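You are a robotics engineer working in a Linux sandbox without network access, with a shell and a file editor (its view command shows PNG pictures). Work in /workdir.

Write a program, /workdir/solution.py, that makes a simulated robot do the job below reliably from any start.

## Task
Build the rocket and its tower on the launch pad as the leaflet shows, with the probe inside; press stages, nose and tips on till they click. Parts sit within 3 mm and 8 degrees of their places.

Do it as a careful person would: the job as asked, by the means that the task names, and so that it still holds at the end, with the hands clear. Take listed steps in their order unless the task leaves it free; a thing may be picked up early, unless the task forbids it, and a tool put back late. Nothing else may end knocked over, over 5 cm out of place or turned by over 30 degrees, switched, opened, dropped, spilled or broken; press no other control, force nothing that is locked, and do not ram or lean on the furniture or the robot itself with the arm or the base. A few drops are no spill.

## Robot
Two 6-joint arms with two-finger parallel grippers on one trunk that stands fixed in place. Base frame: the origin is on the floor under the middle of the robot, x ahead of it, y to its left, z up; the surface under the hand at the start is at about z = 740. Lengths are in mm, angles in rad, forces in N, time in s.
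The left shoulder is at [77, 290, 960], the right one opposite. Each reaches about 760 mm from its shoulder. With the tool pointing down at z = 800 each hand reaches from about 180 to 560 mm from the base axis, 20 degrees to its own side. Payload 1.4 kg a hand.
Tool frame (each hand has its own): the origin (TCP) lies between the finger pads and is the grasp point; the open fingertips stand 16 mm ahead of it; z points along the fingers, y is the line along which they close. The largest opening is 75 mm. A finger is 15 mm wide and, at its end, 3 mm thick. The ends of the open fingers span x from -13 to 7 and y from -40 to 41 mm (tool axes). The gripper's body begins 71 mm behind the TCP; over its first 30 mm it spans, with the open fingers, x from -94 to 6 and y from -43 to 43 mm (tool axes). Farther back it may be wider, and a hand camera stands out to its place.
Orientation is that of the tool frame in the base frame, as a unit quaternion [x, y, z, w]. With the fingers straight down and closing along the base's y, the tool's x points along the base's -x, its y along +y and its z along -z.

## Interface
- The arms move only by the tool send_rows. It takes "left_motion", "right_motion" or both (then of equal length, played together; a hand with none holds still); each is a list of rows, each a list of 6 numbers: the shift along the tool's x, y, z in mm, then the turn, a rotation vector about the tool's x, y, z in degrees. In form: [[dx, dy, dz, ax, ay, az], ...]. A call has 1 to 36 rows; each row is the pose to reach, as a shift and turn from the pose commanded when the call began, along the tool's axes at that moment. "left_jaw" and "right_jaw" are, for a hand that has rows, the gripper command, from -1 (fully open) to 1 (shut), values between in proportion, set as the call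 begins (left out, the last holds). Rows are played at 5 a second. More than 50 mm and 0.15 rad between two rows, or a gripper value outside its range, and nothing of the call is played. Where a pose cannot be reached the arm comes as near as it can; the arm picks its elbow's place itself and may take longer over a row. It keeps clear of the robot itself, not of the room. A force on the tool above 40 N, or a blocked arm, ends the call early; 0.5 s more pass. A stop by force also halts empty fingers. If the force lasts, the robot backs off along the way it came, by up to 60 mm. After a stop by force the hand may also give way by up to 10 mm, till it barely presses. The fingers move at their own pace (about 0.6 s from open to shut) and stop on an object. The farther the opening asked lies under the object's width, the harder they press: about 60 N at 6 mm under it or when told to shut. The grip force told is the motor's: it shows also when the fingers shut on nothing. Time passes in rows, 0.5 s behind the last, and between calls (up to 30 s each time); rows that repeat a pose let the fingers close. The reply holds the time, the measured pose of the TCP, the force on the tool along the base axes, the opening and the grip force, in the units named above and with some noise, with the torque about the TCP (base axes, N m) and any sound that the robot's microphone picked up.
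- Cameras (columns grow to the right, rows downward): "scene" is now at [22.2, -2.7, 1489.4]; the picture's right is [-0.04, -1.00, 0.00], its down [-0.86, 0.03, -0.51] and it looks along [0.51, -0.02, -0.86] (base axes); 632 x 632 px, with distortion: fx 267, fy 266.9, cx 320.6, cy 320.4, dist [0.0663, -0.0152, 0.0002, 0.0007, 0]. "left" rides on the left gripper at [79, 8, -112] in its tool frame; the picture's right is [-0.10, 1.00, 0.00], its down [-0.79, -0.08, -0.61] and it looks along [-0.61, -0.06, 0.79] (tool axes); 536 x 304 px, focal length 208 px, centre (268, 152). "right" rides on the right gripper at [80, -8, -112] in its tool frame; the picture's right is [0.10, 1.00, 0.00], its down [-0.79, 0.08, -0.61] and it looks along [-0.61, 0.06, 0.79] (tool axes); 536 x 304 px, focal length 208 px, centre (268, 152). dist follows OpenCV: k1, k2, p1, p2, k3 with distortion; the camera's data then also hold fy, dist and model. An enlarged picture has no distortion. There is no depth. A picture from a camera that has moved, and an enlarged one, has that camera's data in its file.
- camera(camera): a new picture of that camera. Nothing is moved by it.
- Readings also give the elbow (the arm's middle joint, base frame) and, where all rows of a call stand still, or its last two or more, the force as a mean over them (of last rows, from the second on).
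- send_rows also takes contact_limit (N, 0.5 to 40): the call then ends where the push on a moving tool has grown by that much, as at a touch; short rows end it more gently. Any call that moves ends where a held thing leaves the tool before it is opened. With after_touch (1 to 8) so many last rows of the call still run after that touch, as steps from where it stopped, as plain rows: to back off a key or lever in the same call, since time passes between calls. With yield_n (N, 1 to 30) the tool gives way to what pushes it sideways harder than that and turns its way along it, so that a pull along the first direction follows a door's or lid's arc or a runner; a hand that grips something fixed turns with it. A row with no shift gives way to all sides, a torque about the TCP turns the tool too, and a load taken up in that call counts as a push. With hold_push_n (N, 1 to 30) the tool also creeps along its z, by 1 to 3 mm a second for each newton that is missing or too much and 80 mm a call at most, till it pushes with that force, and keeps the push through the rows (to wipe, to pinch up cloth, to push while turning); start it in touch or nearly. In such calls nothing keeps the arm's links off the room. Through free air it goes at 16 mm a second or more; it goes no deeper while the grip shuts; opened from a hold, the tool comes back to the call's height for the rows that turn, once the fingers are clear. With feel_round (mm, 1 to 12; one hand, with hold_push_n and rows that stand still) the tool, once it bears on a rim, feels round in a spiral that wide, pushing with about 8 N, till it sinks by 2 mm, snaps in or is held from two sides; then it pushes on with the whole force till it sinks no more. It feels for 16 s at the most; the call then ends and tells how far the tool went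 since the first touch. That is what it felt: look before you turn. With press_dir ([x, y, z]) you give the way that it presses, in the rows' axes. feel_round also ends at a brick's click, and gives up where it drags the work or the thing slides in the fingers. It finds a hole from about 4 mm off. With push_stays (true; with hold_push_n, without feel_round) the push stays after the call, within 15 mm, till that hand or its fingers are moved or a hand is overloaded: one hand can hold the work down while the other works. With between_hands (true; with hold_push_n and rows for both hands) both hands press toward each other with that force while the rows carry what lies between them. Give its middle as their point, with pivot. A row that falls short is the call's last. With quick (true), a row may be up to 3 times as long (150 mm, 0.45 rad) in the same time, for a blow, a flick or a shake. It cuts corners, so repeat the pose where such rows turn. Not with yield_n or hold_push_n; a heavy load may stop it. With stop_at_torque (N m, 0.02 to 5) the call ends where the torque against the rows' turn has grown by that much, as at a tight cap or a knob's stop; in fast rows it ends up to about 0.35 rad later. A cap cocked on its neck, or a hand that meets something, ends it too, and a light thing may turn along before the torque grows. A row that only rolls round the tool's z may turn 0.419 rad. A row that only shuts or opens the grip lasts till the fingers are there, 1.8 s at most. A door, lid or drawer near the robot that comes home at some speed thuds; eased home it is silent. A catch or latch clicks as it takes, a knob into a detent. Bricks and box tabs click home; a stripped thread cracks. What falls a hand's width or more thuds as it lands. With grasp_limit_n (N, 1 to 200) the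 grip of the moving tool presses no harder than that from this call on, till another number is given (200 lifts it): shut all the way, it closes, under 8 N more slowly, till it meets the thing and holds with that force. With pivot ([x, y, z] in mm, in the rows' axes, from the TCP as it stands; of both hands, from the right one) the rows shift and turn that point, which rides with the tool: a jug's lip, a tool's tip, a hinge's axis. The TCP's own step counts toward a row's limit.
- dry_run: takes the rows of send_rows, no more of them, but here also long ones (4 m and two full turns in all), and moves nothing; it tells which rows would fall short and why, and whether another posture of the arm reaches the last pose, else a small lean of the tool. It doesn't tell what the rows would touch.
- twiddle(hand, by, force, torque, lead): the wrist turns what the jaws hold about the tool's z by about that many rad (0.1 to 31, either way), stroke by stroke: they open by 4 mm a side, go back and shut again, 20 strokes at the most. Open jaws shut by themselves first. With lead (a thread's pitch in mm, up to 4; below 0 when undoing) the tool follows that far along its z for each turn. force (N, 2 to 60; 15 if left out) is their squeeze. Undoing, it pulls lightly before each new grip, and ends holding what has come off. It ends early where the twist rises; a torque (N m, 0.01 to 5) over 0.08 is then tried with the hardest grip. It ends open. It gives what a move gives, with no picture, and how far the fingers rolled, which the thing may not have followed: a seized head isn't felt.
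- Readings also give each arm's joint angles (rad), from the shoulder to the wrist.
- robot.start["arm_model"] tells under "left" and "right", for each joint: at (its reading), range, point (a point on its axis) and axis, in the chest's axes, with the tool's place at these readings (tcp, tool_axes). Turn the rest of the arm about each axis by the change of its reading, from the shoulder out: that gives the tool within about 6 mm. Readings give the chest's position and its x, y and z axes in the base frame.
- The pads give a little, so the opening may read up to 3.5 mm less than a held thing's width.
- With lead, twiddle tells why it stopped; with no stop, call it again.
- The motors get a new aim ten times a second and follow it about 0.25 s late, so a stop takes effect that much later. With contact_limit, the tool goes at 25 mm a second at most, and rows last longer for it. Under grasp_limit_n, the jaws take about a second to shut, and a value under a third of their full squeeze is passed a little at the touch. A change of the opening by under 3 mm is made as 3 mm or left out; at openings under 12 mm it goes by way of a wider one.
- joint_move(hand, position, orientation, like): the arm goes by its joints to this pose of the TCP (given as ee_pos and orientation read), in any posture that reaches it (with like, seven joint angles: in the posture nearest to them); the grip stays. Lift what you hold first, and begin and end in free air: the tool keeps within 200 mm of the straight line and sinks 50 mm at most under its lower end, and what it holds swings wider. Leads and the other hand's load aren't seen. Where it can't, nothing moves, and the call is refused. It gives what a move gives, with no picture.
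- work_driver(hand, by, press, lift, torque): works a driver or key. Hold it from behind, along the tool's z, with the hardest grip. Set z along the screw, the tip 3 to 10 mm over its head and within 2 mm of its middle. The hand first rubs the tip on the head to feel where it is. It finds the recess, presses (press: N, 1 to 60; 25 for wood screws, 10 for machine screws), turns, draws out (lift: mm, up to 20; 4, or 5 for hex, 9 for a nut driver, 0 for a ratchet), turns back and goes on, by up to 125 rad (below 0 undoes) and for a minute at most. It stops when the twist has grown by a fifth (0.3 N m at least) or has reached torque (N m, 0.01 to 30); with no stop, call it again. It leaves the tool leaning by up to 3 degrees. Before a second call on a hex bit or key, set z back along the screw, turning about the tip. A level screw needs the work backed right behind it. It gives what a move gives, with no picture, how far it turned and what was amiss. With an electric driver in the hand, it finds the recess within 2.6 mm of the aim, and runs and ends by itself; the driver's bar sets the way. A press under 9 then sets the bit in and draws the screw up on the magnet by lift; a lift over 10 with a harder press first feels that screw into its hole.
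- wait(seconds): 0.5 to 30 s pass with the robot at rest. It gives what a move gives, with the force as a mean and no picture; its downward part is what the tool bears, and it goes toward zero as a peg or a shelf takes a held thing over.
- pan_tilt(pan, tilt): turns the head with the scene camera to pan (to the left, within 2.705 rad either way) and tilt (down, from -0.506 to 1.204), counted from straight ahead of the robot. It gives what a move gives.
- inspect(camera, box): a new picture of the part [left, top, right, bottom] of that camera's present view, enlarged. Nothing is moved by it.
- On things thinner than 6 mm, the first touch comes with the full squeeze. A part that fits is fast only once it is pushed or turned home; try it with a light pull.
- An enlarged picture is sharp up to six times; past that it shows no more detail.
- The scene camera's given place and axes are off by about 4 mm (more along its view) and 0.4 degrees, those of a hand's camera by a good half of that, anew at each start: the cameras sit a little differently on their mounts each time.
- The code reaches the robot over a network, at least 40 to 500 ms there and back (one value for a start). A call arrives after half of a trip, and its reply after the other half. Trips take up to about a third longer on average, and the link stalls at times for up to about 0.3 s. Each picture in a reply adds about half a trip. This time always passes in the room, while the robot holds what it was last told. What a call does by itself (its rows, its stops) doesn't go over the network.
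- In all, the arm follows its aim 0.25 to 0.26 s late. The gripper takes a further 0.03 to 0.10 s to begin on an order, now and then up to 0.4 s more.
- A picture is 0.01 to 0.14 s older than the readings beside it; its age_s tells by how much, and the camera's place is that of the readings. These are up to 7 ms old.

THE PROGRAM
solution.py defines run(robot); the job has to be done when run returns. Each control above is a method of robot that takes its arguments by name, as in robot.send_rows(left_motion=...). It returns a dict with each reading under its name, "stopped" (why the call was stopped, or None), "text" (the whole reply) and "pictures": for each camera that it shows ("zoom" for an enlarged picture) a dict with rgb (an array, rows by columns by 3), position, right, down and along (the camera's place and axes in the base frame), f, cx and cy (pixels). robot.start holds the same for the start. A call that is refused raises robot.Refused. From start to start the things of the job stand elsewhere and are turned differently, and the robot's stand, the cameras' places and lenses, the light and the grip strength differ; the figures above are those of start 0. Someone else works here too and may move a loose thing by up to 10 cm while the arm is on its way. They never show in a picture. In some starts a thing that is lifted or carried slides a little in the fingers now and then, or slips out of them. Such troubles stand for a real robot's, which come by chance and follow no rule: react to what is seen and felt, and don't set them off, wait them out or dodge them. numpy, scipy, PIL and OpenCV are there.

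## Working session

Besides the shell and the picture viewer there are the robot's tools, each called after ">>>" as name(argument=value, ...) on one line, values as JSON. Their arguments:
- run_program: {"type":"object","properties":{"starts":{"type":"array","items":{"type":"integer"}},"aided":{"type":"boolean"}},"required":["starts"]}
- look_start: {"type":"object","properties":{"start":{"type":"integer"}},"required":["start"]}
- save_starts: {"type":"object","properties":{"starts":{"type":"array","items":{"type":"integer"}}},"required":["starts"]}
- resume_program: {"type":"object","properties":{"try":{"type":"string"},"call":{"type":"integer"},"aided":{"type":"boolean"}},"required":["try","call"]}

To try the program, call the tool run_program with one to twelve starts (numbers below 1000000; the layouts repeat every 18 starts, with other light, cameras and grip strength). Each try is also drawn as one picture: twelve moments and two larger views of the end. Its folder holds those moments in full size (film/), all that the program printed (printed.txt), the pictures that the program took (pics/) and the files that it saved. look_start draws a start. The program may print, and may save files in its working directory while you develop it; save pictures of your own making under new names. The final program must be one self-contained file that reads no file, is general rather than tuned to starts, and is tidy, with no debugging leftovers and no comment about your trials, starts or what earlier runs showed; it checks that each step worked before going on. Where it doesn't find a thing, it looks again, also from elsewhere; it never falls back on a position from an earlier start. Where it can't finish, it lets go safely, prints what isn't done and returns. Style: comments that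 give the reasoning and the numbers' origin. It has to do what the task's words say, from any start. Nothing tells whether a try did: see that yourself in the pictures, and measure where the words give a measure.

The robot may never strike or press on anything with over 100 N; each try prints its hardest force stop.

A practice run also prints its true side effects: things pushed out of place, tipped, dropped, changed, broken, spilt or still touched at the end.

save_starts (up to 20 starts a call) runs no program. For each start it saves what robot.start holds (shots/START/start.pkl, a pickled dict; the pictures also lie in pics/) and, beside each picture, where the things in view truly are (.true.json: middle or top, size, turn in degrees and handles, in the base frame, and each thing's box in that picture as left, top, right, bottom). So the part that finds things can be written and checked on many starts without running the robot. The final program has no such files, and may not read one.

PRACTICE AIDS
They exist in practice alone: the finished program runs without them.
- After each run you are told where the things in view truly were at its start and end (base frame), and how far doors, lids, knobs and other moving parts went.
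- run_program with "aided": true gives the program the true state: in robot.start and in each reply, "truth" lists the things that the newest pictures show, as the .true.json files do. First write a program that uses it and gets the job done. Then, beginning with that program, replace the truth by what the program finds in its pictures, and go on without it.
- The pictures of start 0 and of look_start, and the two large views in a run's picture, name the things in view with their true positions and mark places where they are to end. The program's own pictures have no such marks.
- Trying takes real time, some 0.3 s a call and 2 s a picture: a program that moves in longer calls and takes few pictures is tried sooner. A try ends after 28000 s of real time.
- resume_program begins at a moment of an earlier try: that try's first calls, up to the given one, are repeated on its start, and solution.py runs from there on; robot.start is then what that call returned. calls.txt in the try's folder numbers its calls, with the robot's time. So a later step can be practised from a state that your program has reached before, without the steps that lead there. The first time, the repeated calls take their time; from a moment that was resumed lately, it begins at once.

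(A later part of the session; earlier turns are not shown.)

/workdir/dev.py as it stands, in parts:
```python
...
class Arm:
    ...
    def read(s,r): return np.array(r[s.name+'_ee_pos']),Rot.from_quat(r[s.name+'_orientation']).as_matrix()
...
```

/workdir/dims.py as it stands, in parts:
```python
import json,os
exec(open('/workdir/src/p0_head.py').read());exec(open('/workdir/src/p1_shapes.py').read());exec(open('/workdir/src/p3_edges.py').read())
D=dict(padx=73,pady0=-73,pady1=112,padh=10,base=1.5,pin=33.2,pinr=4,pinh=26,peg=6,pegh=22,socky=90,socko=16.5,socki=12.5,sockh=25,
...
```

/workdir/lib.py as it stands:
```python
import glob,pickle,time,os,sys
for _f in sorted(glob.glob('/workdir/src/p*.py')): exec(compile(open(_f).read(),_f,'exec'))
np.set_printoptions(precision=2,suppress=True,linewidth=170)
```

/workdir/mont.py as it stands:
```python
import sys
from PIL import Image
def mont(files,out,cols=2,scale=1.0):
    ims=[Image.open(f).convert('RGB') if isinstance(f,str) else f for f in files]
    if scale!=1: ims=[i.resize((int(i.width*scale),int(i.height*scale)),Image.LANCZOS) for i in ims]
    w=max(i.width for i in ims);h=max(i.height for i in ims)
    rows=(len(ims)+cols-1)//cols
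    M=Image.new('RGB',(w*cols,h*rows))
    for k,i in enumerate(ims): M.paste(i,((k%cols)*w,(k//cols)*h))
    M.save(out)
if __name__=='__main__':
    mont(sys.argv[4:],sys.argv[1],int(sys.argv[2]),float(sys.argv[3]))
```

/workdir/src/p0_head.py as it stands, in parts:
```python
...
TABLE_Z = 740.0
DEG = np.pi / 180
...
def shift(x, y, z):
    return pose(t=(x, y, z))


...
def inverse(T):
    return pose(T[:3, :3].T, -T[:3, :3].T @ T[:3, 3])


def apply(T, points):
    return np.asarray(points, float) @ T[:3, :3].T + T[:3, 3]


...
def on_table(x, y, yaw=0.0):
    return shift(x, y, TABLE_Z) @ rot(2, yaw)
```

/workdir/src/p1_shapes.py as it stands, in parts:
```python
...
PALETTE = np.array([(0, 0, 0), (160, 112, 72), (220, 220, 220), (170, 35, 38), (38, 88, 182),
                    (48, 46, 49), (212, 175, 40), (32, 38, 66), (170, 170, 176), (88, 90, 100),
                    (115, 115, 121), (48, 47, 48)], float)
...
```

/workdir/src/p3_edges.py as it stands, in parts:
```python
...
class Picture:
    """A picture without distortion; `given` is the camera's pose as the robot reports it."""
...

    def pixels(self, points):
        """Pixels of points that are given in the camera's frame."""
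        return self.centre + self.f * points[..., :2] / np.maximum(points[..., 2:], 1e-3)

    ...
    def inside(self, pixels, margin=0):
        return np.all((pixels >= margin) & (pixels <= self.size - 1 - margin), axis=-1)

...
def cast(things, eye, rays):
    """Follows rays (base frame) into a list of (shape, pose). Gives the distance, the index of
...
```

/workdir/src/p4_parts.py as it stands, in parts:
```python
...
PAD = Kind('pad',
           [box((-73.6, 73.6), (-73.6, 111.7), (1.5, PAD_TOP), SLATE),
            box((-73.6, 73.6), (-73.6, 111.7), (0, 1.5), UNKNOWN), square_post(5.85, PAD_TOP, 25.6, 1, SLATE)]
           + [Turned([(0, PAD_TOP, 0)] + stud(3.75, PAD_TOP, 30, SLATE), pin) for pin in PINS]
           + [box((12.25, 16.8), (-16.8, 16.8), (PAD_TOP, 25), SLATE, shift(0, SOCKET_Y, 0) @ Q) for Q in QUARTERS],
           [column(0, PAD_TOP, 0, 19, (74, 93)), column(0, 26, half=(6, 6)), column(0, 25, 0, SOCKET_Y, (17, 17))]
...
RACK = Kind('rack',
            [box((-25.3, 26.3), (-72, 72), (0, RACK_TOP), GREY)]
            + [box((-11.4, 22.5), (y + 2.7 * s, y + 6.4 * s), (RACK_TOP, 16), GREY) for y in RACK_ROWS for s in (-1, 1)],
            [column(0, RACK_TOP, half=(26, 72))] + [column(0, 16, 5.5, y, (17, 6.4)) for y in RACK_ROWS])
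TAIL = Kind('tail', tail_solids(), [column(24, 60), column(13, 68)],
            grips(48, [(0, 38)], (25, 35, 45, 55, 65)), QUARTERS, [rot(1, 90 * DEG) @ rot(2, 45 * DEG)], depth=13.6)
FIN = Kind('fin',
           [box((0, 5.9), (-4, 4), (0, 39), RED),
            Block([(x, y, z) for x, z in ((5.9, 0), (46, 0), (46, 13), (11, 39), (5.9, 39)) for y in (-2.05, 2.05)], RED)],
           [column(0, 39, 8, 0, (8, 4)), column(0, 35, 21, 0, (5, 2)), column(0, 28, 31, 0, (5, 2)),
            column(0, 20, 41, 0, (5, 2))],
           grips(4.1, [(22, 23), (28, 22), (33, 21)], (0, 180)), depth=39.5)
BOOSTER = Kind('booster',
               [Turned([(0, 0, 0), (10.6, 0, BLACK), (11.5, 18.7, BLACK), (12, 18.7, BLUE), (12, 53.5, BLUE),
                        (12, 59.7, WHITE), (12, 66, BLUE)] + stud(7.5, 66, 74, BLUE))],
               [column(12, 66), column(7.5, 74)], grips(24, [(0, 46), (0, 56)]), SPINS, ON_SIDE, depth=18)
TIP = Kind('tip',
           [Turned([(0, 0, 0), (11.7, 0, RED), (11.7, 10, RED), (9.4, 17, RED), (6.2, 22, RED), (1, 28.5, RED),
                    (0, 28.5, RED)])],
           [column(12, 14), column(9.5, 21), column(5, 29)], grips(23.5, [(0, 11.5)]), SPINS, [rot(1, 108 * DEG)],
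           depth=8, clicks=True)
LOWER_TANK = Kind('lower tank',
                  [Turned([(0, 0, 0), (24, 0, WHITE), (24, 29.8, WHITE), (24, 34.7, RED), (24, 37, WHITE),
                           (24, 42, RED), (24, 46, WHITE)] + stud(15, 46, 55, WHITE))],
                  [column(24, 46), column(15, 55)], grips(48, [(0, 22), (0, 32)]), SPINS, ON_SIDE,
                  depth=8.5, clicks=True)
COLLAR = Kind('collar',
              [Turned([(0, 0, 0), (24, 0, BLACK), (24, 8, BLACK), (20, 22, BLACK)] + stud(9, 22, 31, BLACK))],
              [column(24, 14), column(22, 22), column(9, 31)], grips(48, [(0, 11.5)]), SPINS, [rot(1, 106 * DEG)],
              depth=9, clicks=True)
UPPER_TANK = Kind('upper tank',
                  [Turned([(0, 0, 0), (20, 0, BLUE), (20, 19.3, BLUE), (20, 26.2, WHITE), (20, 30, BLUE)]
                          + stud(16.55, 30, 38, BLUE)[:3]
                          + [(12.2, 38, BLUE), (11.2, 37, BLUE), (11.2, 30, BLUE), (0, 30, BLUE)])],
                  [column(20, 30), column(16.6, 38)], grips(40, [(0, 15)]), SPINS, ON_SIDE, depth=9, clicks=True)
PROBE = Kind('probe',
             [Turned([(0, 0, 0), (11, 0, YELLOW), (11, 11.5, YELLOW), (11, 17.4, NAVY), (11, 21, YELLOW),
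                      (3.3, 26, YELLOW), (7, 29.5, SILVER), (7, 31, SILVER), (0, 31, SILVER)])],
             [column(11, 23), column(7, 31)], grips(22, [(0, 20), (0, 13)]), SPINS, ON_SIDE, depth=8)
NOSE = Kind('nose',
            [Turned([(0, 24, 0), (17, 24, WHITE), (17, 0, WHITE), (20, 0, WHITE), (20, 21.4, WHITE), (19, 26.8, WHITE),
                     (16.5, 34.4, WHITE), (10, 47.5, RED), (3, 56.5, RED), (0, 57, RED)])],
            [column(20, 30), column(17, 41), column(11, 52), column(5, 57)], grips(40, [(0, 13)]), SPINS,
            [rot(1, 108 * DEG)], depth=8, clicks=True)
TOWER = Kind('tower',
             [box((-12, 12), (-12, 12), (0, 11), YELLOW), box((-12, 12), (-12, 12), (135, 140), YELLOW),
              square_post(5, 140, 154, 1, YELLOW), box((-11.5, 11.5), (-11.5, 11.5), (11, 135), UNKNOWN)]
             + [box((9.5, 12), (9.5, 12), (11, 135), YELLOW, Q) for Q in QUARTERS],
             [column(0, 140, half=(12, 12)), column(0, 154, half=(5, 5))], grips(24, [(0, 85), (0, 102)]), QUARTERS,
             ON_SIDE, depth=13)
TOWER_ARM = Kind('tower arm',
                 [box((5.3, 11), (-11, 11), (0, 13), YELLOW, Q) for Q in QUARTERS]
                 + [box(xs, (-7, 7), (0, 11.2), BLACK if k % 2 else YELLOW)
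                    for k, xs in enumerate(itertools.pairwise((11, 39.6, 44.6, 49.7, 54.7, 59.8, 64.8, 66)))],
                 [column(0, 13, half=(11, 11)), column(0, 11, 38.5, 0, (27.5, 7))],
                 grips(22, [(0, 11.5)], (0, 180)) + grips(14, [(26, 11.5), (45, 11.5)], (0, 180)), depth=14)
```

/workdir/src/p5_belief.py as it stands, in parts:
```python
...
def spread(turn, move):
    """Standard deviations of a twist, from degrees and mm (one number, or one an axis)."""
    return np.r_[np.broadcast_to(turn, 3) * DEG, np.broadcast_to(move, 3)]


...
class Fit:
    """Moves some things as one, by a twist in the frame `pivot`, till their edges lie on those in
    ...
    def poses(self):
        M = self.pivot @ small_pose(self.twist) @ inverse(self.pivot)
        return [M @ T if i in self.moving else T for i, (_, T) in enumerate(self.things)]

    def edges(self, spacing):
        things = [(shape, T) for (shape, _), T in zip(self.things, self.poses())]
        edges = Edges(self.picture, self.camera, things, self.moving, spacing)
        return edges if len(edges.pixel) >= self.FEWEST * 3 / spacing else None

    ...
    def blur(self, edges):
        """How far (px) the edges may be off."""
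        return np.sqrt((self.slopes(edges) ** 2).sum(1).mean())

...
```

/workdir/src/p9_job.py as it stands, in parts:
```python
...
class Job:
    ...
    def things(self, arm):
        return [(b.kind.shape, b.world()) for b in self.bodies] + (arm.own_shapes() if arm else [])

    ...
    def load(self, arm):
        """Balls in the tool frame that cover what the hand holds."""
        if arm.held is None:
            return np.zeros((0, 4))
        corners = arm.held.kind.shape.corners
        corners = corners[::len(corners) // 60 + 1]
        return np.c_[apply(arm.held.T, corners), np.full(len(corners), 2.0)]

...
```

>>> run_program(starts=[33,34,35], aided=true)

```text
start 33: the program ran to its end; ended at 13 s after 12 calls; force stops 0; side effects: none; picture: runs/015_start33/film.png
truly, at the start (base frame, mm): rocket tail middle [390.0, 144.0, 774.0], turned -4.0 degrees; rocket fin middle [441.0, -7.0, 766.0], turned -2.0 degrees; rocket fin middle [440.0, -43.0, 766.0], turned -2.0 degrees; rocket fin middle [439.0, -79.0, 766.0], turned -2.0 degrees; rocket fin middle [438.0, -115.0, 766.0], turned -2.0 degrees; space probe middle [416.0, 59.0, 755.0], turned 138.0 degrees; side booster middle [621.0, -240.0, 777.0], turned -101.0 degrees; side booster middle [333.0, -45.0, 777.0], turned 148.0 degrees; side booster middle [583.0, -133.0, 777.0], turned -39.0 degrees; side booster middle [555.0, -246.0, 777.0], turned -108.0 degrees; launch tower middle [522.0, 131.0, 817.0], turned -105.0 degrees; tower arm middle [383.0, -267.0, 746.0], turned -89.0 degrees; lower tank middle [486.0, 377.0, 767.0], turned 113.0 degrees; tapered collar middle [651.0, 310.0, 755.0], turned 143.0 degrees; upper tank middle [720.0, 227.0, 759.0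], turned 65.0 degrees; nose cone middle [421.0, 239.0, 758.0], turned -170.0 degrees
truly, at the end (base frame, mm): rocket tail middle [390.0, 144.0, 774.0], turned -4.0 degrees; rocket fin middle [441.0, -7.0, 766.0], turned -2.0 degrees; rocket fin middle [440.0, -43.0, 766.0], turned -2.0 degrees; rocket fin middle [439.0, -79.0, 766.0], turned -2.0 degrees; rocket fin middle [438.0, -115.0, 766.0], turned -2.0 degrees; space probe middle [416.0, 59.0, 755.0], turned 138.0 degrees; side booster middle [621.0, -240.0, 777.0], turned -101.0 degrees; side booster middle [333.0, -45.0, 777.0], turned 148.0 degrees; side booster middle [583.0, -133.0, 777.0], turned -39.0 degrees; side booster middle [555.0, -246.0, 777.0], turned -108.0 degrees; launch tower middle [522.0, 131.0, 817.0], turned -105.0 degrees; tower arm middle [383.0, -267.0, 746.0], turned -89.0 degrees; lower tank middle [486.0, 377.0, 767.0], turned 113.0 degrees; tapered collar middle [651.0, 310.0, 755.0], turned 143.0 degrees; upper tank middle [720.0, 227.0, 759.0], turned 65.0 degrees; nose cone middle [421.0, 239.0, 758.0], turned -170.0 degrees

start 34: the program ran to its end; ended at 14 s after 12 calls; force stops 0; side effects: none; picture: runs/015_start34/film.png
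truly, at the start (base frame, mm): rocket tail middle [423.0, 320.0, 774.0], turned 115.0 degrees; rocket fin middle [322.0, 28.0, 766.0], turned -14.0 degrees; rocket fin middle [313.0, -7.0, 766.0], turned -14.0 degrees; rocket fin middle [304.0, -42.0, 766.0], turned -14.0 degrees; rocket fin middle [296.0, -77.0, 766.0], turned -14.0 degrees; space probe middle [306.0, 111.0, 755.0], turned 129.0 degrees; side booster middle [569.0, -371.0, 777.0], turned 16.0 degrees; side booster middle [287.0, -263.0, 777.0], turned 7.0 degrees; side booster middle [613.0, -298.0, 777.0], turned -109.0 degrees; side booster middle [356.0, -304.0, 777.0], turned 163.0 degrees; launch tower middle [521.0, 151.0, 817.0], turned -72.0 degrees; tower arm middle [465.0, -301.0, 746.0], turned 63.0 degrees; lower tank middle [576.0, 260.0, 767.0], turned 26.0 degrees; tapered collar middle [606.0, 63.0, 755.0], turned 109.0 degrees; upper tank middle [433.0, 112.0, 759.0], turned -3.0 degrees; nose cone middle [395.0, 237.0, 758.0], turned 82.0 degrees
truly, at the end (base frame, mm): rocket tail middle [423.0, 320.0, 774.0], turned 115.0 degrees; rocket fin middle [322.0, 28.0, 766.0], turned -14.0 degrees; rocket fin middle [313.0, -7.0, 766.0], turned -14.0 degrees; rocket fin middle [304.0, -42.0, 766.0], turned -14.0 degrees; rocket fin middle [296.0, -77.0, 766.0], turned -14.0 degrees; space probe middle [306.0, 111.0, 755.0], turned 129.0 degrees; side booster middle [569.0, -371.0, 777.0], turned 16.0 degrees; side booster middle [287.0, -263.0, 777.0], turned 7.0 degrees; side booster middle [613.0, -298.0, 777.0], turned -109.0 degrees; side booster middle [356.0, -304.0, 777.0], turned 163.0 degrees; launch tower middle [521.0, 151.0, 817.0], turned -72.0 degrees; tower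 arm middle [465.0, -301.0, 746.0], turned 63.0 degrees; lower tank middle [576.0, 260.0, 767.0], turned 26.0 degrees; tapered collar middle [606.0, 63.0, 755.0], turned 109.0 degrees; upper tank middle [433.0, 112.0, 759.0], turned -3.0 degrees; nose cone middle [395.0, 237.0, 758.0], turned 82.0 degrees

start 35: the program ran to its end; ended at 9 s after 12 calls; force stops 0; side effects: none; picture: runs/015_start35/film.png
truly, at the start (base frame, mm): rocket tail middle [491.0, 234.0, 774.0], turned -70.0 degrees; rocket fin middle [417.0, 113.0, 766.0], turned 2.0 degrees; rocket fin middle [419.0, 77.0, 766.0], turned 2.0 degrees; rocket fin middle [420.0, 41.0, 766.0], turned 2.0 degrees; rocket fin middle [421.0, 5.0, 766.0], turned 2.0 degrees; space probe middle [609.0, 323.0, 755.0], turned -19.0 degrees; side booster middle [361.0, 233.0, 777.0], turned -9.0 degrees; side booster middle [646.0, -273.0, 777.0], turned -26.0 degrees; side booster middle [379.0, -79.0, 777.0], turned -31.0 degrees; side booster middle [732.0, -44.0, 777.0], turned 90.0 degrees; launch tower middle [580.0, 207.0, 817.0], turned -114.0 degrees; tower arm middle [551.0, -124.0, 746.0], turned 155.0 degrees; lower tank middle [482.0, 458.0, 767.0], turned 15.0 degrees; tapered collar middle [351.0, 435.0, 755.0], turned -102.0 degrees; upper tank middle [399.0, 323.0, 759.0], turned -117.0 degrees; nose cone middle [687.0, 202.0, 758.0], turned 16.0 degrees
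truly, at the end (base frame, mm): rocket tail middle [491.0, 234.0, 774.0], turned -70.0 degrees; rocket fin middle [417.0, 113.0, 766.0], turned 2.0 degrees; rocket fin middle [419.0, 77.0, 766.0], turned 2.0 degrees; rocket fin middle [420.0, 41.0, 766.0], turned 2.0 degrees; rocket fin middle [421.0, 5.0, 766.0], turned 2.0 degrees; space probe middle [609.0, 323.0, 755.0], turned -19.0 degrees; side booster middle [361.0, 233.0, 777.0], turned -9.0 degrees; side booster middle [646.0, -273.0, 777.0], turned -26.0 degrees; side booster middle [379.0, -79.0, 777.0], turned -31.0 degrees; side booster middle [732.0, -44.0, 777.0], turned 90.0 degrees; launch tower middle [580.0, 207.0, 817.0], turned -114.0 degrees; tower arm middle [551.0, -124.0, 746.0], turned 155.0 degrees; lower tank middle [482.0, 458.0, 767.0], turned 15.0 degrees; tapered collar middle [351.0, 435.0, 755.0], turned -102.0 degrees; upper tank middle [399.0, 323.0, 759.0], turned -117.0 degrees; nose cone middle [687.0, 202.0, 758.0], turned 16.0 degrees
```

```bash
cd /workdir && mkdir -p tiles && for i in $(seq 18 35); do cp runs/01[345]_start$i/tiles.pkl tiles/$((i-18)).pkl; done && cat > src/p8_find.py <<'EOF'
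# ---------------------------------------------------------------------------
# Finding things: enlarged pictures from the head are joined into one plan of the table
# ---------------------------------------------------------------------------

PLAN_X, PLAN_Y, PLAN_STEP = (160, 870), (-700, 700), 0.8     # mm: all that the arms can reach, and what stands up from it


def table_plan(tiles):
    """The picture that the head's camera would take if it looked straight down."""
    eye = tiles[0].given[:3, 3]
    size = int(np.ptp(PLAN_Y) / PLAN_STEP), int(np.ptp(PLAN_X) / PLAN_STEP)
    plan = Picture(dict(rgb=np.zeros((size[1], size[0], 3)), f=(eye[2] - TABLE_Z) / PLAN_STEP, position=eye,
                        cx=(PLAN_Y[1] - eye[1]) / PLAN_STEP, cy=(PLAN_X[1] - eye[0]) / PLAN_STEP,
                        right=(0, -1, 0), down=(-1, 0, 0), along=(0, 0, -1)))
    total = 1e-6
    for tile in tiles:
        H = tile.lens() @ tile.given[:3, :3].T @ plan.given[:3, :3] @ np.linalg.inv(plan.lens())
        inset = np.minimum.outer(*(np.minimum(np.arange(n), np.arange(n)[::-1]) for n in tile.size[::-1]))
        weight = cv2.warpPerspective(inset.astype(np.float32) ** 2, H, size)[..., None]
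        plan.rgb += weight * cv2.warpPerspective(tile.rgb, H, size)
        total += weight
    plan.rgb /= total
    return plan
EOF
sed -i 's/H = tile.lens() @ tile.given\[:3, :3\].T @ plan.given\[:3, :3\] @ np.linalg.inv(plan.lens())/H = plan.lens() @ plan.given[:3, :3].T @ tile.given[:3, :3] @ np.linalg.inv(tile.lens())/' src/p8_find.py
python3 - <<'EOF'
s=open('/workdir/src/p3_edges.py').read()
s=s.replace('''    def pixels(self, points):
        """Pixels''','''    def lens(self):
        return np.array([[self.f, 0, self.centre[0]], [0, self.f, self.centre[1]], [0, 0, 1]])

    def pixels(self, points):
        """Pixels''')
open('/workdir/src/p3_edges.py','w').write(s)
EOF
cat > t20.py <<'EOF'
from lib import *
from PIL import Image
from mont import mont
ims=[]
for i in range(18):
    out,st=pickle.load(open(f'tiles/{i}.pkl','rb'))
    p=table_plan([Picture(t) for t,_ in out])
    im=Image.fromarray(p.rgb.astype('u1'));im.save(f'tiles/{i}.png');ims.append(im)
    print(i,np.median(p.rgb[300:700,400:1400].reshape(-1,3),0), sorted({x['name'] for _,t in out for x in (t['things'] if isinstance(t,dict) else t)}-{'rocket tail','rocket fin','space probe','side booster','launch tower','tower arm','lower tank','tapered collar','upper tank','nose cone'}))
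mont(ims,'tmp/m.png',3,0.36)
EOF
python3 t20.py
```

```text
0 [137.84  95.24  60.9 ] []
1 [154.99 112.3   73.67] []
2 [138.07 103.72  72.61] []
3 [151.58 109.59  77.35] []
4 [145.5  101.21  64.3 ] []
5 [153.77 110.81  73.92] []
6 [165.93 114.88  76.06] []
7 [121.29  89.56  63.79] []
8 [138.66  99.08  65.46] []
9 [145.13 107.2   75.19] []
10 [130.08  90.05  58.24] []
11 [157.74 122.02  81.94] []
12 [143.28 101.79  70.91] []
13 [149.88 104.25  70.99] []
14 [167.27 119.4   76.4 ] []
15 [160.1  120.91  82.22] []
16 [169.64 118.59  78.76] []
17 [151.19 111.15  74.06] []
```

View /workdir/tmp/m.png

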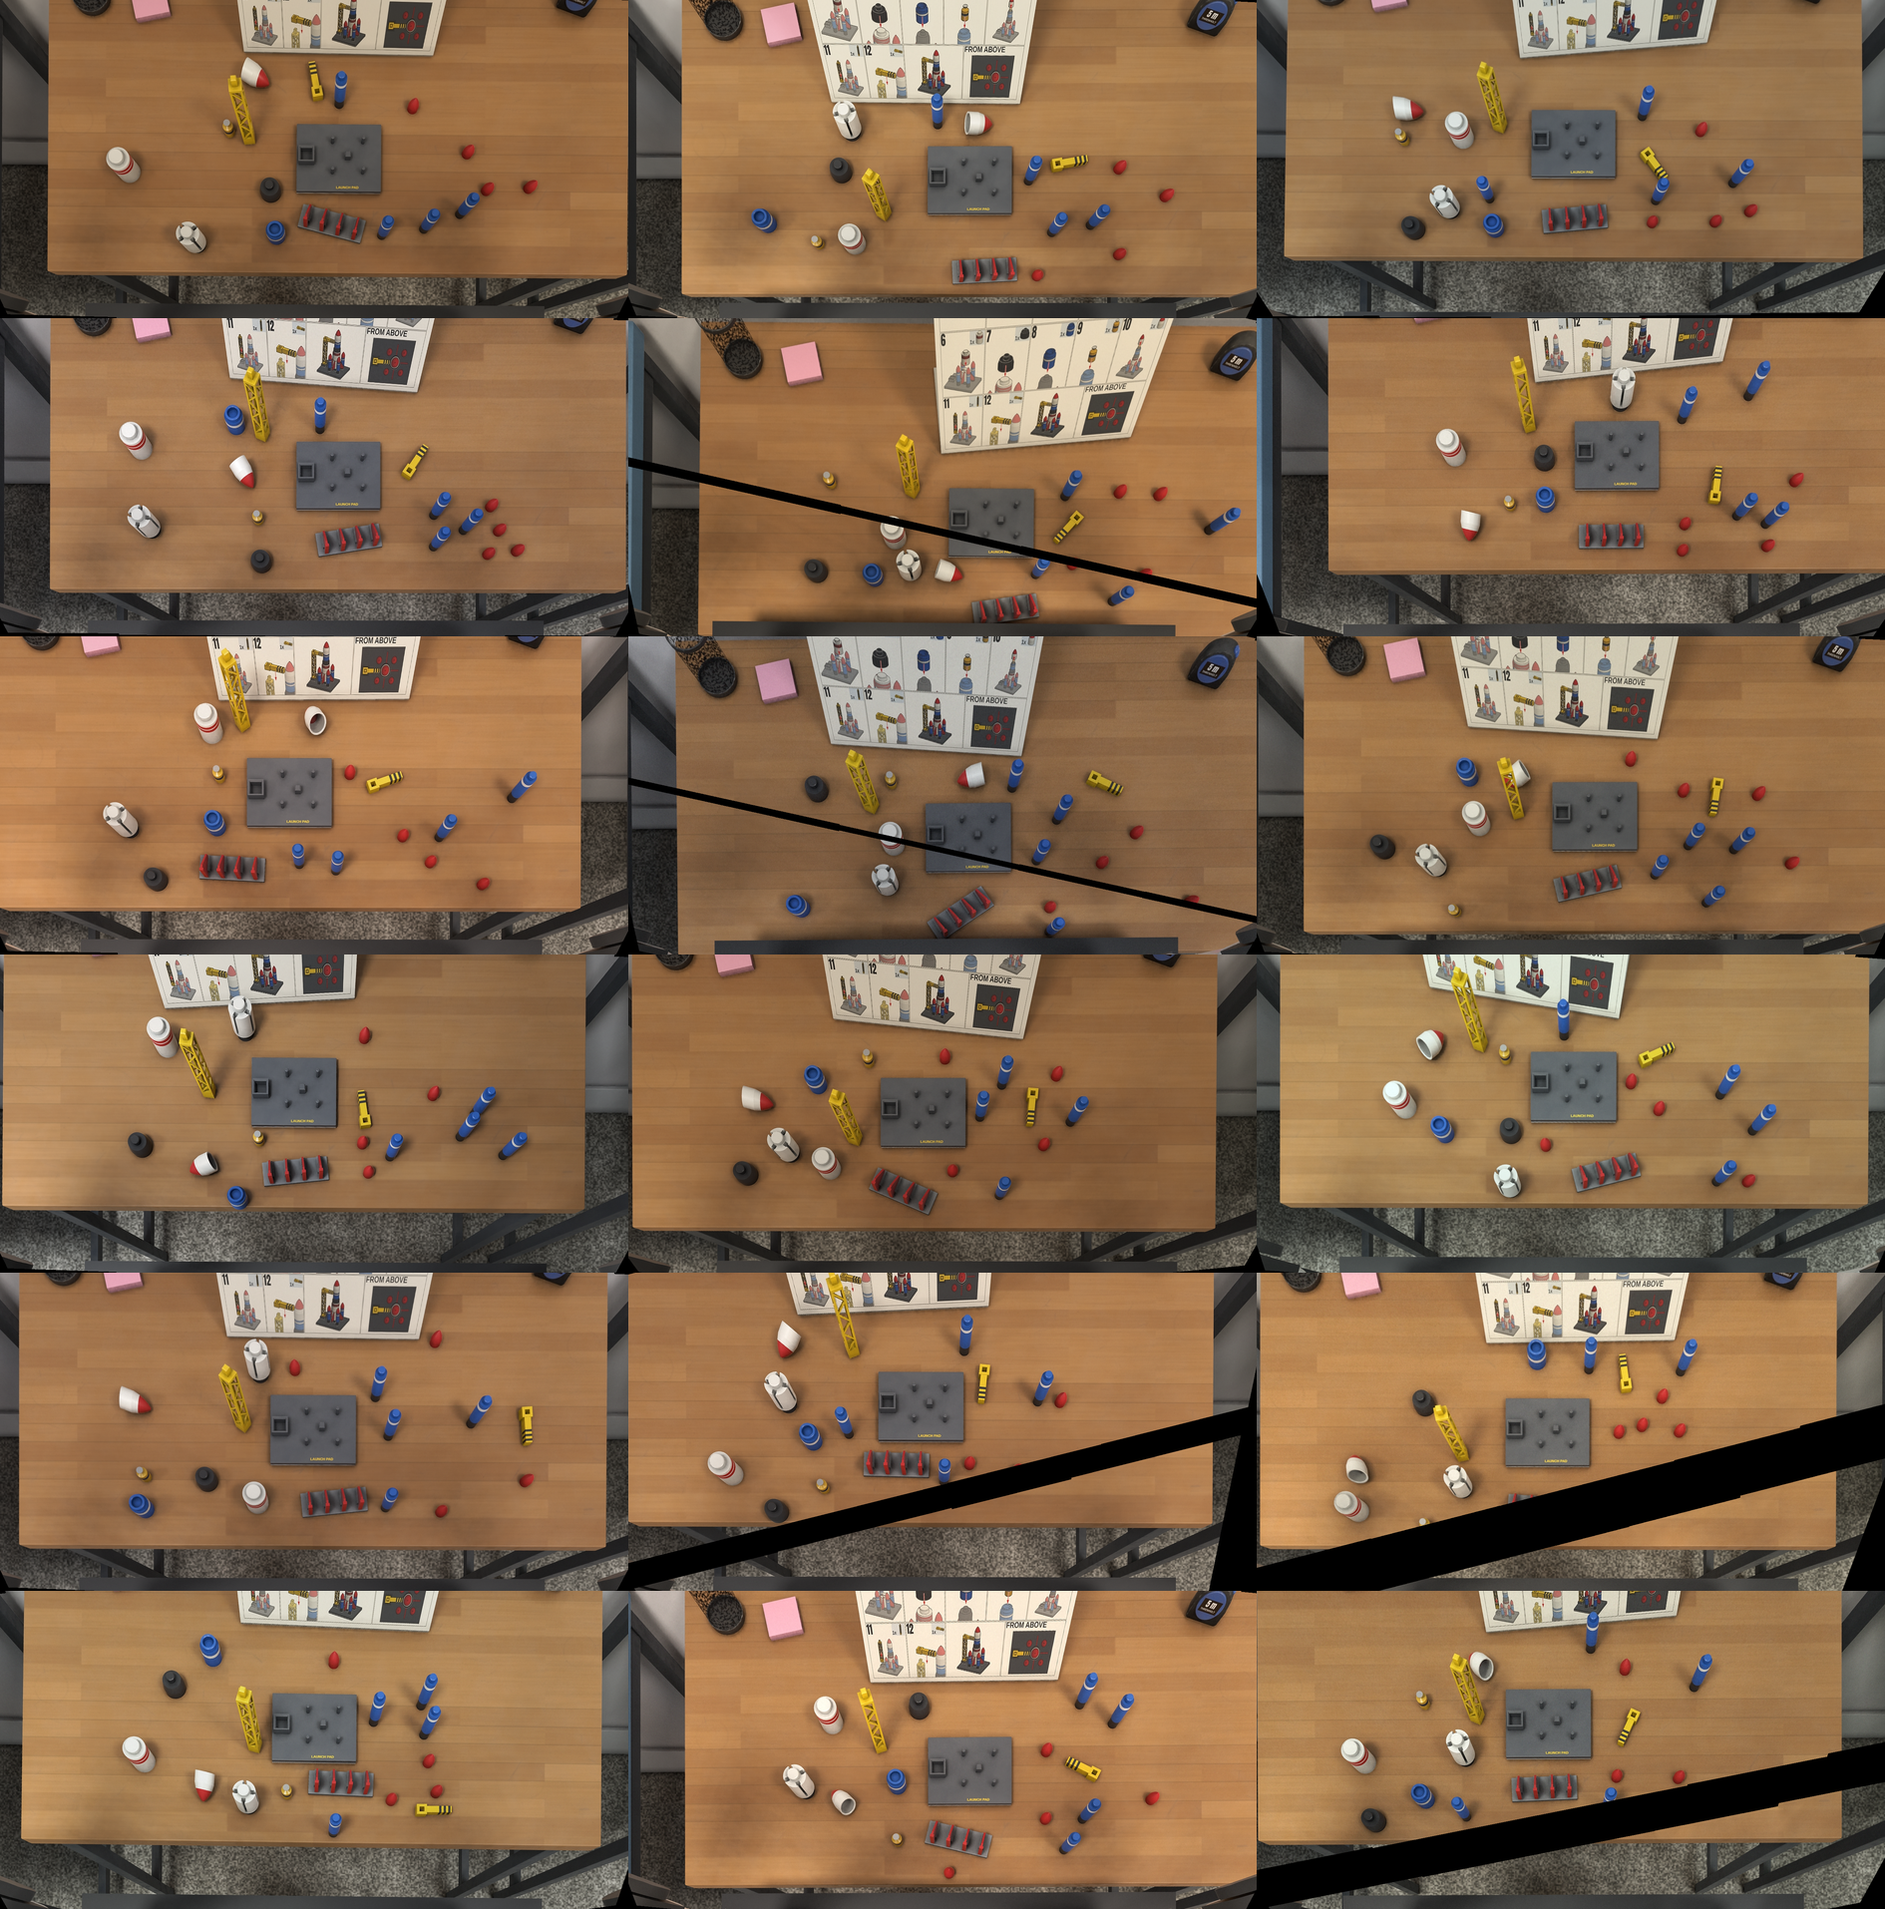

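```bash
cd /workdir && cat > src/p8_find.py <<'EOF'
# ---------------------------------------------------------------------------
# Finding things: enlarged pictures from the head are joined into one plan of the table
# ---------------------------------------------------------------------------

# All that the arms can reach (mm), and behind it what stands up from there; a pixel is 1 mm.
PLAN_X, PLAN_Y = (160, 870), (-700, 700)
ON_TABLE = spread((0.02, 0.02, 4), (3, 3, 0.1))
# The least and the most light on each colour: shadows are deep on white, highlights strong on black.
SHADES = np.array([(0.5, 1.25)] * len(PALETTE))
SHADES[[BLACK, NAVY, RUBBER]], SHADES[[SLATE, GREY]], SHADES[WHITE] = (0.2, 1.4), (0.6, 1.35), (0.55, 1.2)


def table_plan(tiles):
    """The picture that the head's camera would take if it looked straight down."""
    eye = tiles[0].given[:3, 3]
    size = int(np.ptp(PLAN_Y)), int(np.ptp(PLAN_X))
    plan = Picture(dict(rgb=np.zeros((size[1], size[0], 3)), f=eye[2] - TABLE_Z, position=eye,
                        cx=PLAN_Y[1] - eye[1], cy=PLAN_X[1] - eye[0],
                        right=(0, -1, 0), down=(-1, 0, 0), along=(0, 0, -1)))
    total = 1e-6
    for tile in tiles:
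        H = plan.lens() @ plan.given[:3, :3].T @ tile.given[:3, :3] @ np.linalg.inv(tile.lens())
        inset = np.minimum.outer(*(np.minimum(np.arange(n), np.arange(n)[::-1]) for n in tile.size[::-1]))
        weight = cv2.warpPerspective(inset.astype(np.float32) ** 2, H, size)[..., None]
        plan.rgb += weight * cv2.warpPerspective(cv2.GaussianBlur(tile.rgb, (0, 0), 0.6), H, size)
        total += weight
    plan.rgb /= total
    # The table's wood fills most of the plan, and so tells the colour of the light.
    warm = plan.rgb[..., 0] > 1.3 * plan.rgb[..., 2] + 20
    plan.rgb *= (PALETTE[WOOD] / np.median(plan.rgb[warm], axis=0)).astype(np.float32)
    return plan


def likeness(rgb, colour):
    """How well each pixel passes for a colour in some light, from 0 to 1."""
    c = PALETTE[colour].astype(np.float32)
    expected = np.clip(rgb @ c / (c @ c), *SHADES[colour])[..., None].astype(np.float32) * c
    off = np.linalg.norm(rgb - expected, axis=-1) / (0.1 * np.linalg.norm(expected, axis=-1) + 8)
    return 1 / (1 + off ** 4)


class Survey:
    """A plan in which things are sought by their colours, proved by their edges, and struck out."""

    def __init__(self, plan, camera, rng):
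        self.plan, self.camera, self.rng = plan, camera, rng
        self.eye = camera[:3, 3]
        rgb = cv2.GaussianBlur(plan.rgb, (0, 0), 0.8)
        # Of the parts, only the yellow lattice of the tower has no one colour.
        self.like = np.array([likeness(rgb, colour or YELLOW) for colour in range(len(PALETTE))])
        self.unexplained = np.ones(rgb.shape[:2], np.float32)
        self.things = []
        wood = cv2.morphologyEx((self.like[WOOD] > 0.5).astype(np.uint8), cv2.MORPH_OPEN, np.ones((9, 9)))
        outline = max(cv2.findContours(wood, cv2.RETR_EXTERNAL, cv2.CHAIN_APPROX_SIMPLE)[0], key=cv2.contourArea)
        self.table = cv2.fillConvexPoly(np.zeros_like(wood), cv2.convexHull(outline), 1)

    def pixels(self, points):
        return self.plan.pixels(apply(inverse(self.camera), points))

    def points(self, pixels, z=TABLE_Z):
        rays = self.plan.rays(np.reshape(pixels, (-1, 2))) @ self.camera[:3, :3].T
        return self.eye + rays * (z - self.eye[2]) / rays[:, 2:]

    def draw(self, shape, T, step=None):
        """Pixels on a thing and just round it (as wood), their heights, colours and area each."""
        corners = self.pixels(apply(T, shape.corners))
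        step = step or np.sqrt(np.prod(np.ptp(corners, axis=0))) / 15
        grid = np.meshgrid(*(np.arange(a - 2 * step, b + 2 * step, step)
                             for a, b in zip(corners.min(0).round(), corners.max(0))))
        pixels = np.stack(grid, -1).reshape(-1, 2)
        rays = self.plan.rays(pixels) @ self.camera[:3, :3].T
        depth, which, colour, _ = cast([(shape, T)], self.eye, rays)
        near = cv2.dilate((which == 0).reshape(grid[0].shape).astype(np.uint8), np.ones((3, 3))).ravel() > 0
        return pixels[near], (self.eye[2] + depth * rays[:, 2])[near], colour[near], step ** 2

    def strike_out(self, shape, T):
        self.things.append((shape, T))
        pixels, _, colour, _ = self.draw(shape, T, 1)
        keep = self.plan.inside(pixels) & (colour != WOOD)
        u, v = pixels[keep].astype(int).T
        explained = np.zeros_like(self.unexplained)
        explained[v, u] = np.minimum(2 * self.like[colour[keep], v, u], 1)
        self.unexplained *= 1 - cv2.dilate(explained, np.ones((4, 4)))

    def worth(self, shape, T, shifts):
        """For each shift of a thing: the area (mm2) that it explains, less twice what gainsays it."""
        pixels, z, colour, area = self.draw(shape, T)
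        scale = self.plan.f / (self.eye[2] - z)
        moved = pixels + (shifts @ self.camera[:2, :2])[:, None] * scale[:, None]
        u, v = np.moveaxis(np.clip(moved + 0.5, 0, self.plan.size - 1).astype(int), -1, 0)
        like, wood = self.like[colour, v, u], self.like[WOOD, v, u]
        gain = np.where(colour == WOOD, like - 0.8, np.where(colour == UNKNOWN, like, 1.5 * like - 0.5 - wood))
        return (gain * self.unexplained[v, u]).sum(1) * area, (colour != WOOD).sum() * area

    def guesses(self, kind):
        """(worth, pose) for each way that a kind may rest in each cell that has its colour."""
        found = []
        for rest in kind.rests:
            period = 360 // len(kind.alike) if rest[2, 2] > 0.99 else 360
            rest = shift(*-apply(rest, kind.shape.centre)[:2], 0) @ rest
            colours = self.draw(kind.shape, on_table(450, 0) @ rest)[2]
            main = np.bincount(colours[colours != WOOD]).argmax()
            v, u = np.nonzero(cv2.blur(self.like[main] * self.unexplained, (15, 15))[::4, ::4] > 0.2)
            places = self.points(4 * np.c_[u, v], apply(rest, kind.shape.centre)[2] + TABLE_Z)[:, :2]
            u, v = np.clip(self.pixels(np.c_[places, np.full(len(places), TABLE_Z)]), 0, self.plan.size - 1).astype(int).T
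            places = places[self.table[v, u] > 0]
            cells = (places // 70) @ [100, 1]
            for cell in np.unique(cells):
                middle = places[cells == cell].mean(0)
                shifts = places[cells == cell] - middle
                for yaw in np.arange(0, period, 15) * DEG:
                    worth, area = self.worth(kind.shape, on_table(*middle, yaw) @ rest, shifts)
                    if worth.max() > 0.05 * area:
                        found.append((worth.max(), on_table(*middle + shifts[worth.argmax()], yaw) @ rest))
        return found

    def prove(self, kind, T, sigma=ON_TABLE):
        """Fits a guess to the edges. Gives the pose, and its worth scaled by the edges that are met."""
        pivot = shift(*apply(T, kind.shape.centre))
        fit = Fit(self.plan, self.camera, [(kind.shape, T)] + self.things, [0], pivot, np.diag(sigma ** 2), self.rng)
        T = fit.poses()[0]
        worth, area = self.worth(kind.shape, T, np.zeros((1, 2)))
        return worth[0], area, fit.share, T
EOF
sed -i '/^ON_TABLE = /d' src/p9_job.py
cat > t21.py <<'EOF'
from lib import *
from PIL import Image
KINDS=[PAD,RACK,TOWER,TAIL,LOWER_TANK,NOSE,UPPER_TANK,COLLAR,BOOSTER,TOWER_ARM,PROBE,TIP,FIN]
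i=int(sys.argv[1])
out,st=pickle.load(open(f'tiles/{i}.pkl','rb'))
t=time.time()
p=table_plan([Picture(t) for t,_ in out]);S=Survey(p,p.given,np.random.default_rng(0));print(time.time()-t)
lab=S.like[1:].argmax(0)+1;im=(PALETTE[lab]*S.like[1:].max(0)[...,None]+(1-S.like[1:].max(0)[...,None])*[0,255,0])
Image.fromarray(im.astype('u1')).save('tmp/m.png')
for k in KINDS:
    t=time.time();g=sorted(S.guesses(k),key=lambda x:-x[0]);t1=time.time()-t
    seen=[]
    for w,T in g:
        c=apply(T,k.shape.centre)
        if all(np.linalg.norm(c-s)>25 for s in seen) and len(seen)<(5 if k in (BOOSTER,TIP,FIN) else 2):
            seen.append(c);r=S.prove(k,T);print(k.name,'%.1fs'%t1,c.round(),round(T[2,2],1),round(w),round(r[0]),round(r[1]),round(r[2],2))
EOF
python3 t21.py 8
```

```text
0.7502655982971191
pad 3.4s [464. -55. 755.] 1.0 26726 24864 28903 0.52
pad 3.4s [492. -55. 755.] 1.0 14518 13543 29530 0.14
rack 2.4s [516. -76. 748.] 1.0 6789 6382 8160 0.13
rack 2.4s [516. -32. 748.] 1.0 6738 6192 7849 0.28
tower 0.5s [477. 121. 817.] 1.0 2593 2936 4345 0.24
tower 0.5s [529. 133. 752.] 0.0 2403 2356 4084 0.39
tail 3.5s [842.  69. 764.] 0.0 2881 2317 5038 0.02
tail 3.5s [ 842. -206.  764.] 0.0 2791 2660 4780 0.25
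lower tank 1.8s [842. 150. 764.] 0.0 2411 2406 4756 0.4
lower tank 1.8s [ 842. -109.  764.] 0.0 2251 1997 4475 0.26
nose 1.7s [849. 238. 758.] -0.3 1661 1598 2549 0.26
nose 1.7s [ 842. -215.  758.] -0.3 1659 1660 2691 0.28
upper tank 0.2s [555. 226. 759.] 1.0 610 703 2344 0.92
collar 1.0s [803. 497. 761.] -0.3 2271 2188 3185 0.43
collar 1.0s [826. 481. 761.] -0.3 2114 2161 3237 0.53
booster 0.2s [ 394. -362.  777.] 1.0 483 584 1668 0.96
booster 0.2s [ 405. -263.  777.] 1.0 415 497 1541 0.96
booster 0.2s [ 276. -301.  777.] 1.0 252 329 1385 0.96
booster 0.2s [ 337. -187.  777.] 1.0 103 278 1330 0.91
tower arm 0.4s [ 509. -318.  746.] 1.0 389 817 1771 0.65
tower arm 0.4s [501. 118. 746.] 1.0 388 350 1497 0.28
probe 0.3s [573. 149. 751.] 0.0 309 262 871 0.24
probe 0.3s [ 526. -320.  751.] 0.0 264 229 897 0.2
tip 0.2s [ 365. -490.  750.] -0.3 558 526 686 0.96
tip 0.2s [ 523. -253.  750.] -0.3 479 476 672 0.64
tip 0.2s [ 515. -419.  750.] -0.3 474 454 706 0.58
tip 0.2s [ 594. -131.  750.] -0.3 439 484 684 0.74
fin 0.2s [ 360. -487.  760.] 1.0 114 86 715 0.28
fin 0.2s [ 512. -417.  760.] 1.0 83 -54 726 0.04
```

View /workdir/tmp/m.png

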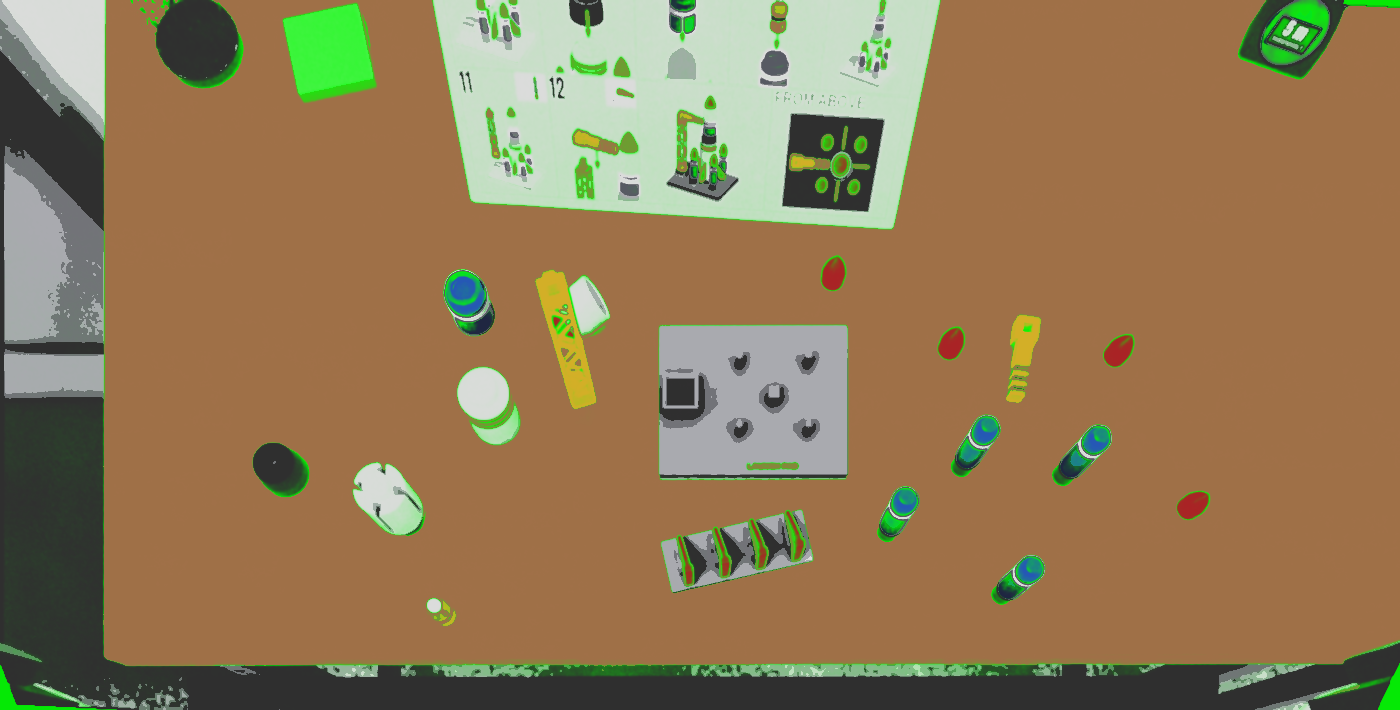

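```bash
cd /workdir && cat > truth.py <<'EOF'
import json,pickle
def truth(i):
    out,st=pickle.load(open(f'/workdir/tiles/{i}.pkl','rb'))
    th={}
    for t in [st['truth']]+[t for _,t in out]:
        for x in (t['things'] if isinstance(t,dict) else t): th[(x['name'],*x['centre'])]=x
    return list(th.values())
EOF
cat > t22.py <<'EOF'
from lib import *
from truth import truth
N={'side booster':BOOSTER,'upper tank':UPPER_TANK,'lower tank':LOWER_TANK,'tapered collar':COLLAR,'space probe':PROBE,'rocket fin':FIN,'rocket tail':TAIL,'tower arm':TOWER_ARM,'launch tower':TOWER}
D={}
for i in (0,1,2,3,5,6,8,9,10,11,12,15,16):
    out,st=pickle.load(open(f'tiles/{i}.pkl','rb'))
    p=table_plan([Picture(t) for t,_ in out]);S=Survey(p,p.given,np.random.default_rng(0))
    row=[]
    for x in truth(i):
        if x['name'] not in N: continue
        k=N[x['name']];T=on_table(*x['centre'][:2],x['yaw']*DEG)@shift(-k.shape.centre[0],0,6 if k is FIN else 0)
        w,a,sh,T2=S.prove(k,T,spread((.02,.02,1),(5,5,.1)))
        row.append('%s %.2f'%(k.name[:7],sh)); 
        if k in (TOWER,TAIL,TOWER_ARM): row[-1]+=str((T2-T)[:2,3].round())
        if sh<.3: continue
        px,z,col,_=S.draw(k.shape,T2,1);ok=p.inside(px);px=px[ok].astype(int);col=col[ok]
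        for c in set(col):
            m=np.zeros(p.rgb.shape[:2],'u1');m[px[col==c,1],px[col==c,0]]=1;m=cv2.erode(m,np.ones((3,3)))
            D.setdefault((c,k.name),[]).append(p.rgb[m>0])
    print(i,'; '.join(row))
for key in sorted(D):
    v=np.vstack(D[key])
    if len(v)<50 or key[0]==WOOD: continue
    o=np.argsort(v.sum(1));n=len(v)
    print(key,n,*[np.median(v[o[int(a*n):int(b*n)]],0).round().astype(int) for a,b in ((0,.1),(.2,.3),(.45,.55),(.7,.8),(.9,1))])
EOF
python3 t22.py
```

```text
0 tail 0.86[ 3. -4.]; fin 0.69; fin 0.36; fin 0.25; fin 0.42; probe 0.84; booster 0.95; booster 0.94; booster 0.96; booster 0.96; tower 0.57[ 0. -6.]; tower a 0.77[-0. -6.]; lower t 0.82; collar 1.00; upper t 0.92
1 tail 0.88[  1. -12.]; fin 0.40; fin 0.44; fin 0.47; fin 0.49; probe 0.87; booster 0.81; booster 0.95; booster 0.93; booster 0.95; tower 0.58[  1. -11.]; tower a 0.91[ 2. -8.]; lower t 0.87; collar 1.00; upper t 0.91
2 tail 0.83[-14.  -8.]; fin 0.13; fin 0.07; fin 0.10; fin 0.22; probe 0.82; booster 0.92; booster 0.94; booster 0.94; booster 0.92; tower 0.64[-18.  -7.]; tower a 0.63[-14.  -2.]; lower t 0.82; collar 0.95; upper t 0.90
3 tail 0.82[ 4. -7.]; fin 0.28; fin 0.42; fin 0.48; fin 0.41; probe 0.84; booster 0.97; booster 0.94; booster 0.93; booster 0.96; tower 0.60[-1. -5.]; tower a 0.85[ 1. -1.]; lower t 0.83; collar 0.89; upper t 0.91
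5 tail 0.87[-4. -1.]; fin 0.32; fin 0.24; fin 0.37; fin 0.45; probe 0.83; booster 0.92; booster 0.95; booster 0.95; booster 0.92; tower 0.61[-5. -2.]; tower a 0.81[-2. -0.]; lower t 0.83; collar 0.99; upper t 0.90
6 tail 0.85[5. 5.]; fin 0.60; fin 0.40; fin 0.42; fin 0.43; probe 0.86; booster 0.95; booster 0.82; booster 0.87; booster 0.92; tower 0.47[5. 4.]; tower a 0.90[5. 5.]; lower t 0.82; collar 1.00; upper t 0.89
8 tail 0.77[ 2. -3.]; fin 0.37; fin 0.41; fin 0.39; fin 0.47; probe 0.87; booster 0.89; booster 0.96; booster 0.96; booster 0.95; tower 0.45[ 2. -2.]; tower a 0.68[ 6. -4.]; lower t 0.81; collar 0.99; upper t 0.90
9 tail 0.73[-4. -7.]; fin 0.60; fin 0.41; fin 0.36; fin 0.33; probe 0.84; booster 0.80; booster 0.82; booster 0.69; booster 0.68; tower 0.61[-3. -5.]; tower a 0.81[-6. -5.]; lower t 0.83; collar 0.86; upper t 0.91
10 tail 0.78[ 1. -7.]; fin 0.57; fin 0.46; fin 0.45; fin 0.45; probe 0.83; booster 0.97; booster 0.95; booster 0.93; booster 0.91; tower 0.58[ 0. -6.]; tower a 0.68[ 4. -9.]; lower t 0.82; collar 1.00; upper t 0.93
11 tail 0.78[ 5. -4.]; fin 0.30; fin 0.49; fin 0.42; fin 0.38; probe 0.85; booster 0.96; booster 0.92; booster 0.82; booster 0.96; tower 0.58[10. -3.]; tower a 0.90[ 9. -8.]; lower t 0.83; collar 0.99; upper t 0.91
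12 tail 0.71[5. 3.]; fin 0.29; fin 0.20; fin 0.31; fin 0.35; probe 0.83; booster 0.94; booster 0.92; booster 0.96; booster 0.93; tower 0.63[5. 3.]; tower a 0.76[ 4. -3.]; lower t 0.82; collar 0.99; upper t 0.88
15 tail 0.86[-0.  1.]; fin 0.38; fin 0.27; fin 0.37; fin 0.44; probe 0.86; booster 0.95; booster 0.82; booster 0.95; booster 0.93; tower 0.56[-1. -2.]; tower a 0.84[-5.  5.]; lower t 0.82; collar 0.97; upper t 0.95
16 tail 0.86[ -0. -17.]; fin 0.67; fin 0.43; fin 0.36; fin 0.33; probe 0.91; booster 0.95; booster 0.98; booster 0.93; booster 0.94; tower 0.48[ -3. -13.]; tower a 0.80[  4. -10.]; lower t 0.80; collar 0.93; upper t 0.92
(np.int64(0), 'tower') 30103 [103  72   8] [128  95  18] [152 115  31] [168 128  49] [195 153  45]
(np.int64(2), 'booster') 2102 [160 148 143] [175 159 153] [183 168 162] [192 178 171] [204 190 185]
(np.int64(2), 'lower tank') 37222 [135 117 104] [163 147 134] [201 189 178] [223 213 202] [243 231 217]
(np.int64(2), 'tail') 43951 [79 73 67] [156 141 129] [180 165 153] [215 203 193] [235 223 211]
(np.int64(2), 'upper tank') 780 [138 123 115] [151 136 128] [157 142 136] [172 155 150] [185 170 163]
(np.int64(3), 'fin') 15297 [79 33 32] [118  37  29] [125  44  40] [157  46  44] [187  54  53]
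(np.int64(3), 'lower tank') 1160 [117  33  24] [132  36  28] [140  38  31] [148  40  34] [157  47  40]
(np.int64(4), 'booster') 55746 [ 38  57 102] [ 44  65 114] [ 46  71 126] [ 48  79 144] [ 61 100 174]
(np.int64(4), 'upper tank') 21850 [19 41 79] [39 55 98] [ 39  66 123] [ 47  80 146] [ 66 104 175]
(np.int64(5), 'booster') 7881 [35 26 21] [40 30 25] [43 33 27] [47 36 30] [54 41 34]
(np.int64(5), 'collar') 27254 [35 28 23] [45 37 33] [51 47 46] [58 54 54] [66 61 60]
(np.int64(5), 'tail') 655 [21 16 12] [28 23 21] [33 28 25] [36 31 28] [42 37 35]
(np.int64(5), 'tower arm') 1519 [43 32 23] [62 55 44] [64 58 50] [64 59 54] [69 61 56]
(np.int64(6), 'probe') 3718 [112  76  22] [140  97  29] [174 131  50] [206 158  67] [230 191 124]
(np.int64(6), 'tower') 16664 [134  97  18] [176 135  23] [200 157  30] [221 177  41] [243 199  60]
(np.int64(6), 'tower arm') 14976 [106  78   7] [148 109  17] [219 177  44] [231 186  45] [234 190  52]
(np.int64(7), 'probe') 235 [43 32 28] [46 35 32] [46 37 37] [55 41 34] [73 53 39]
(np.int64(8), 'probe') 1625 [157 150 146] [167 158 150] [174 162 157] [177 168 163] [184 174 169]
```

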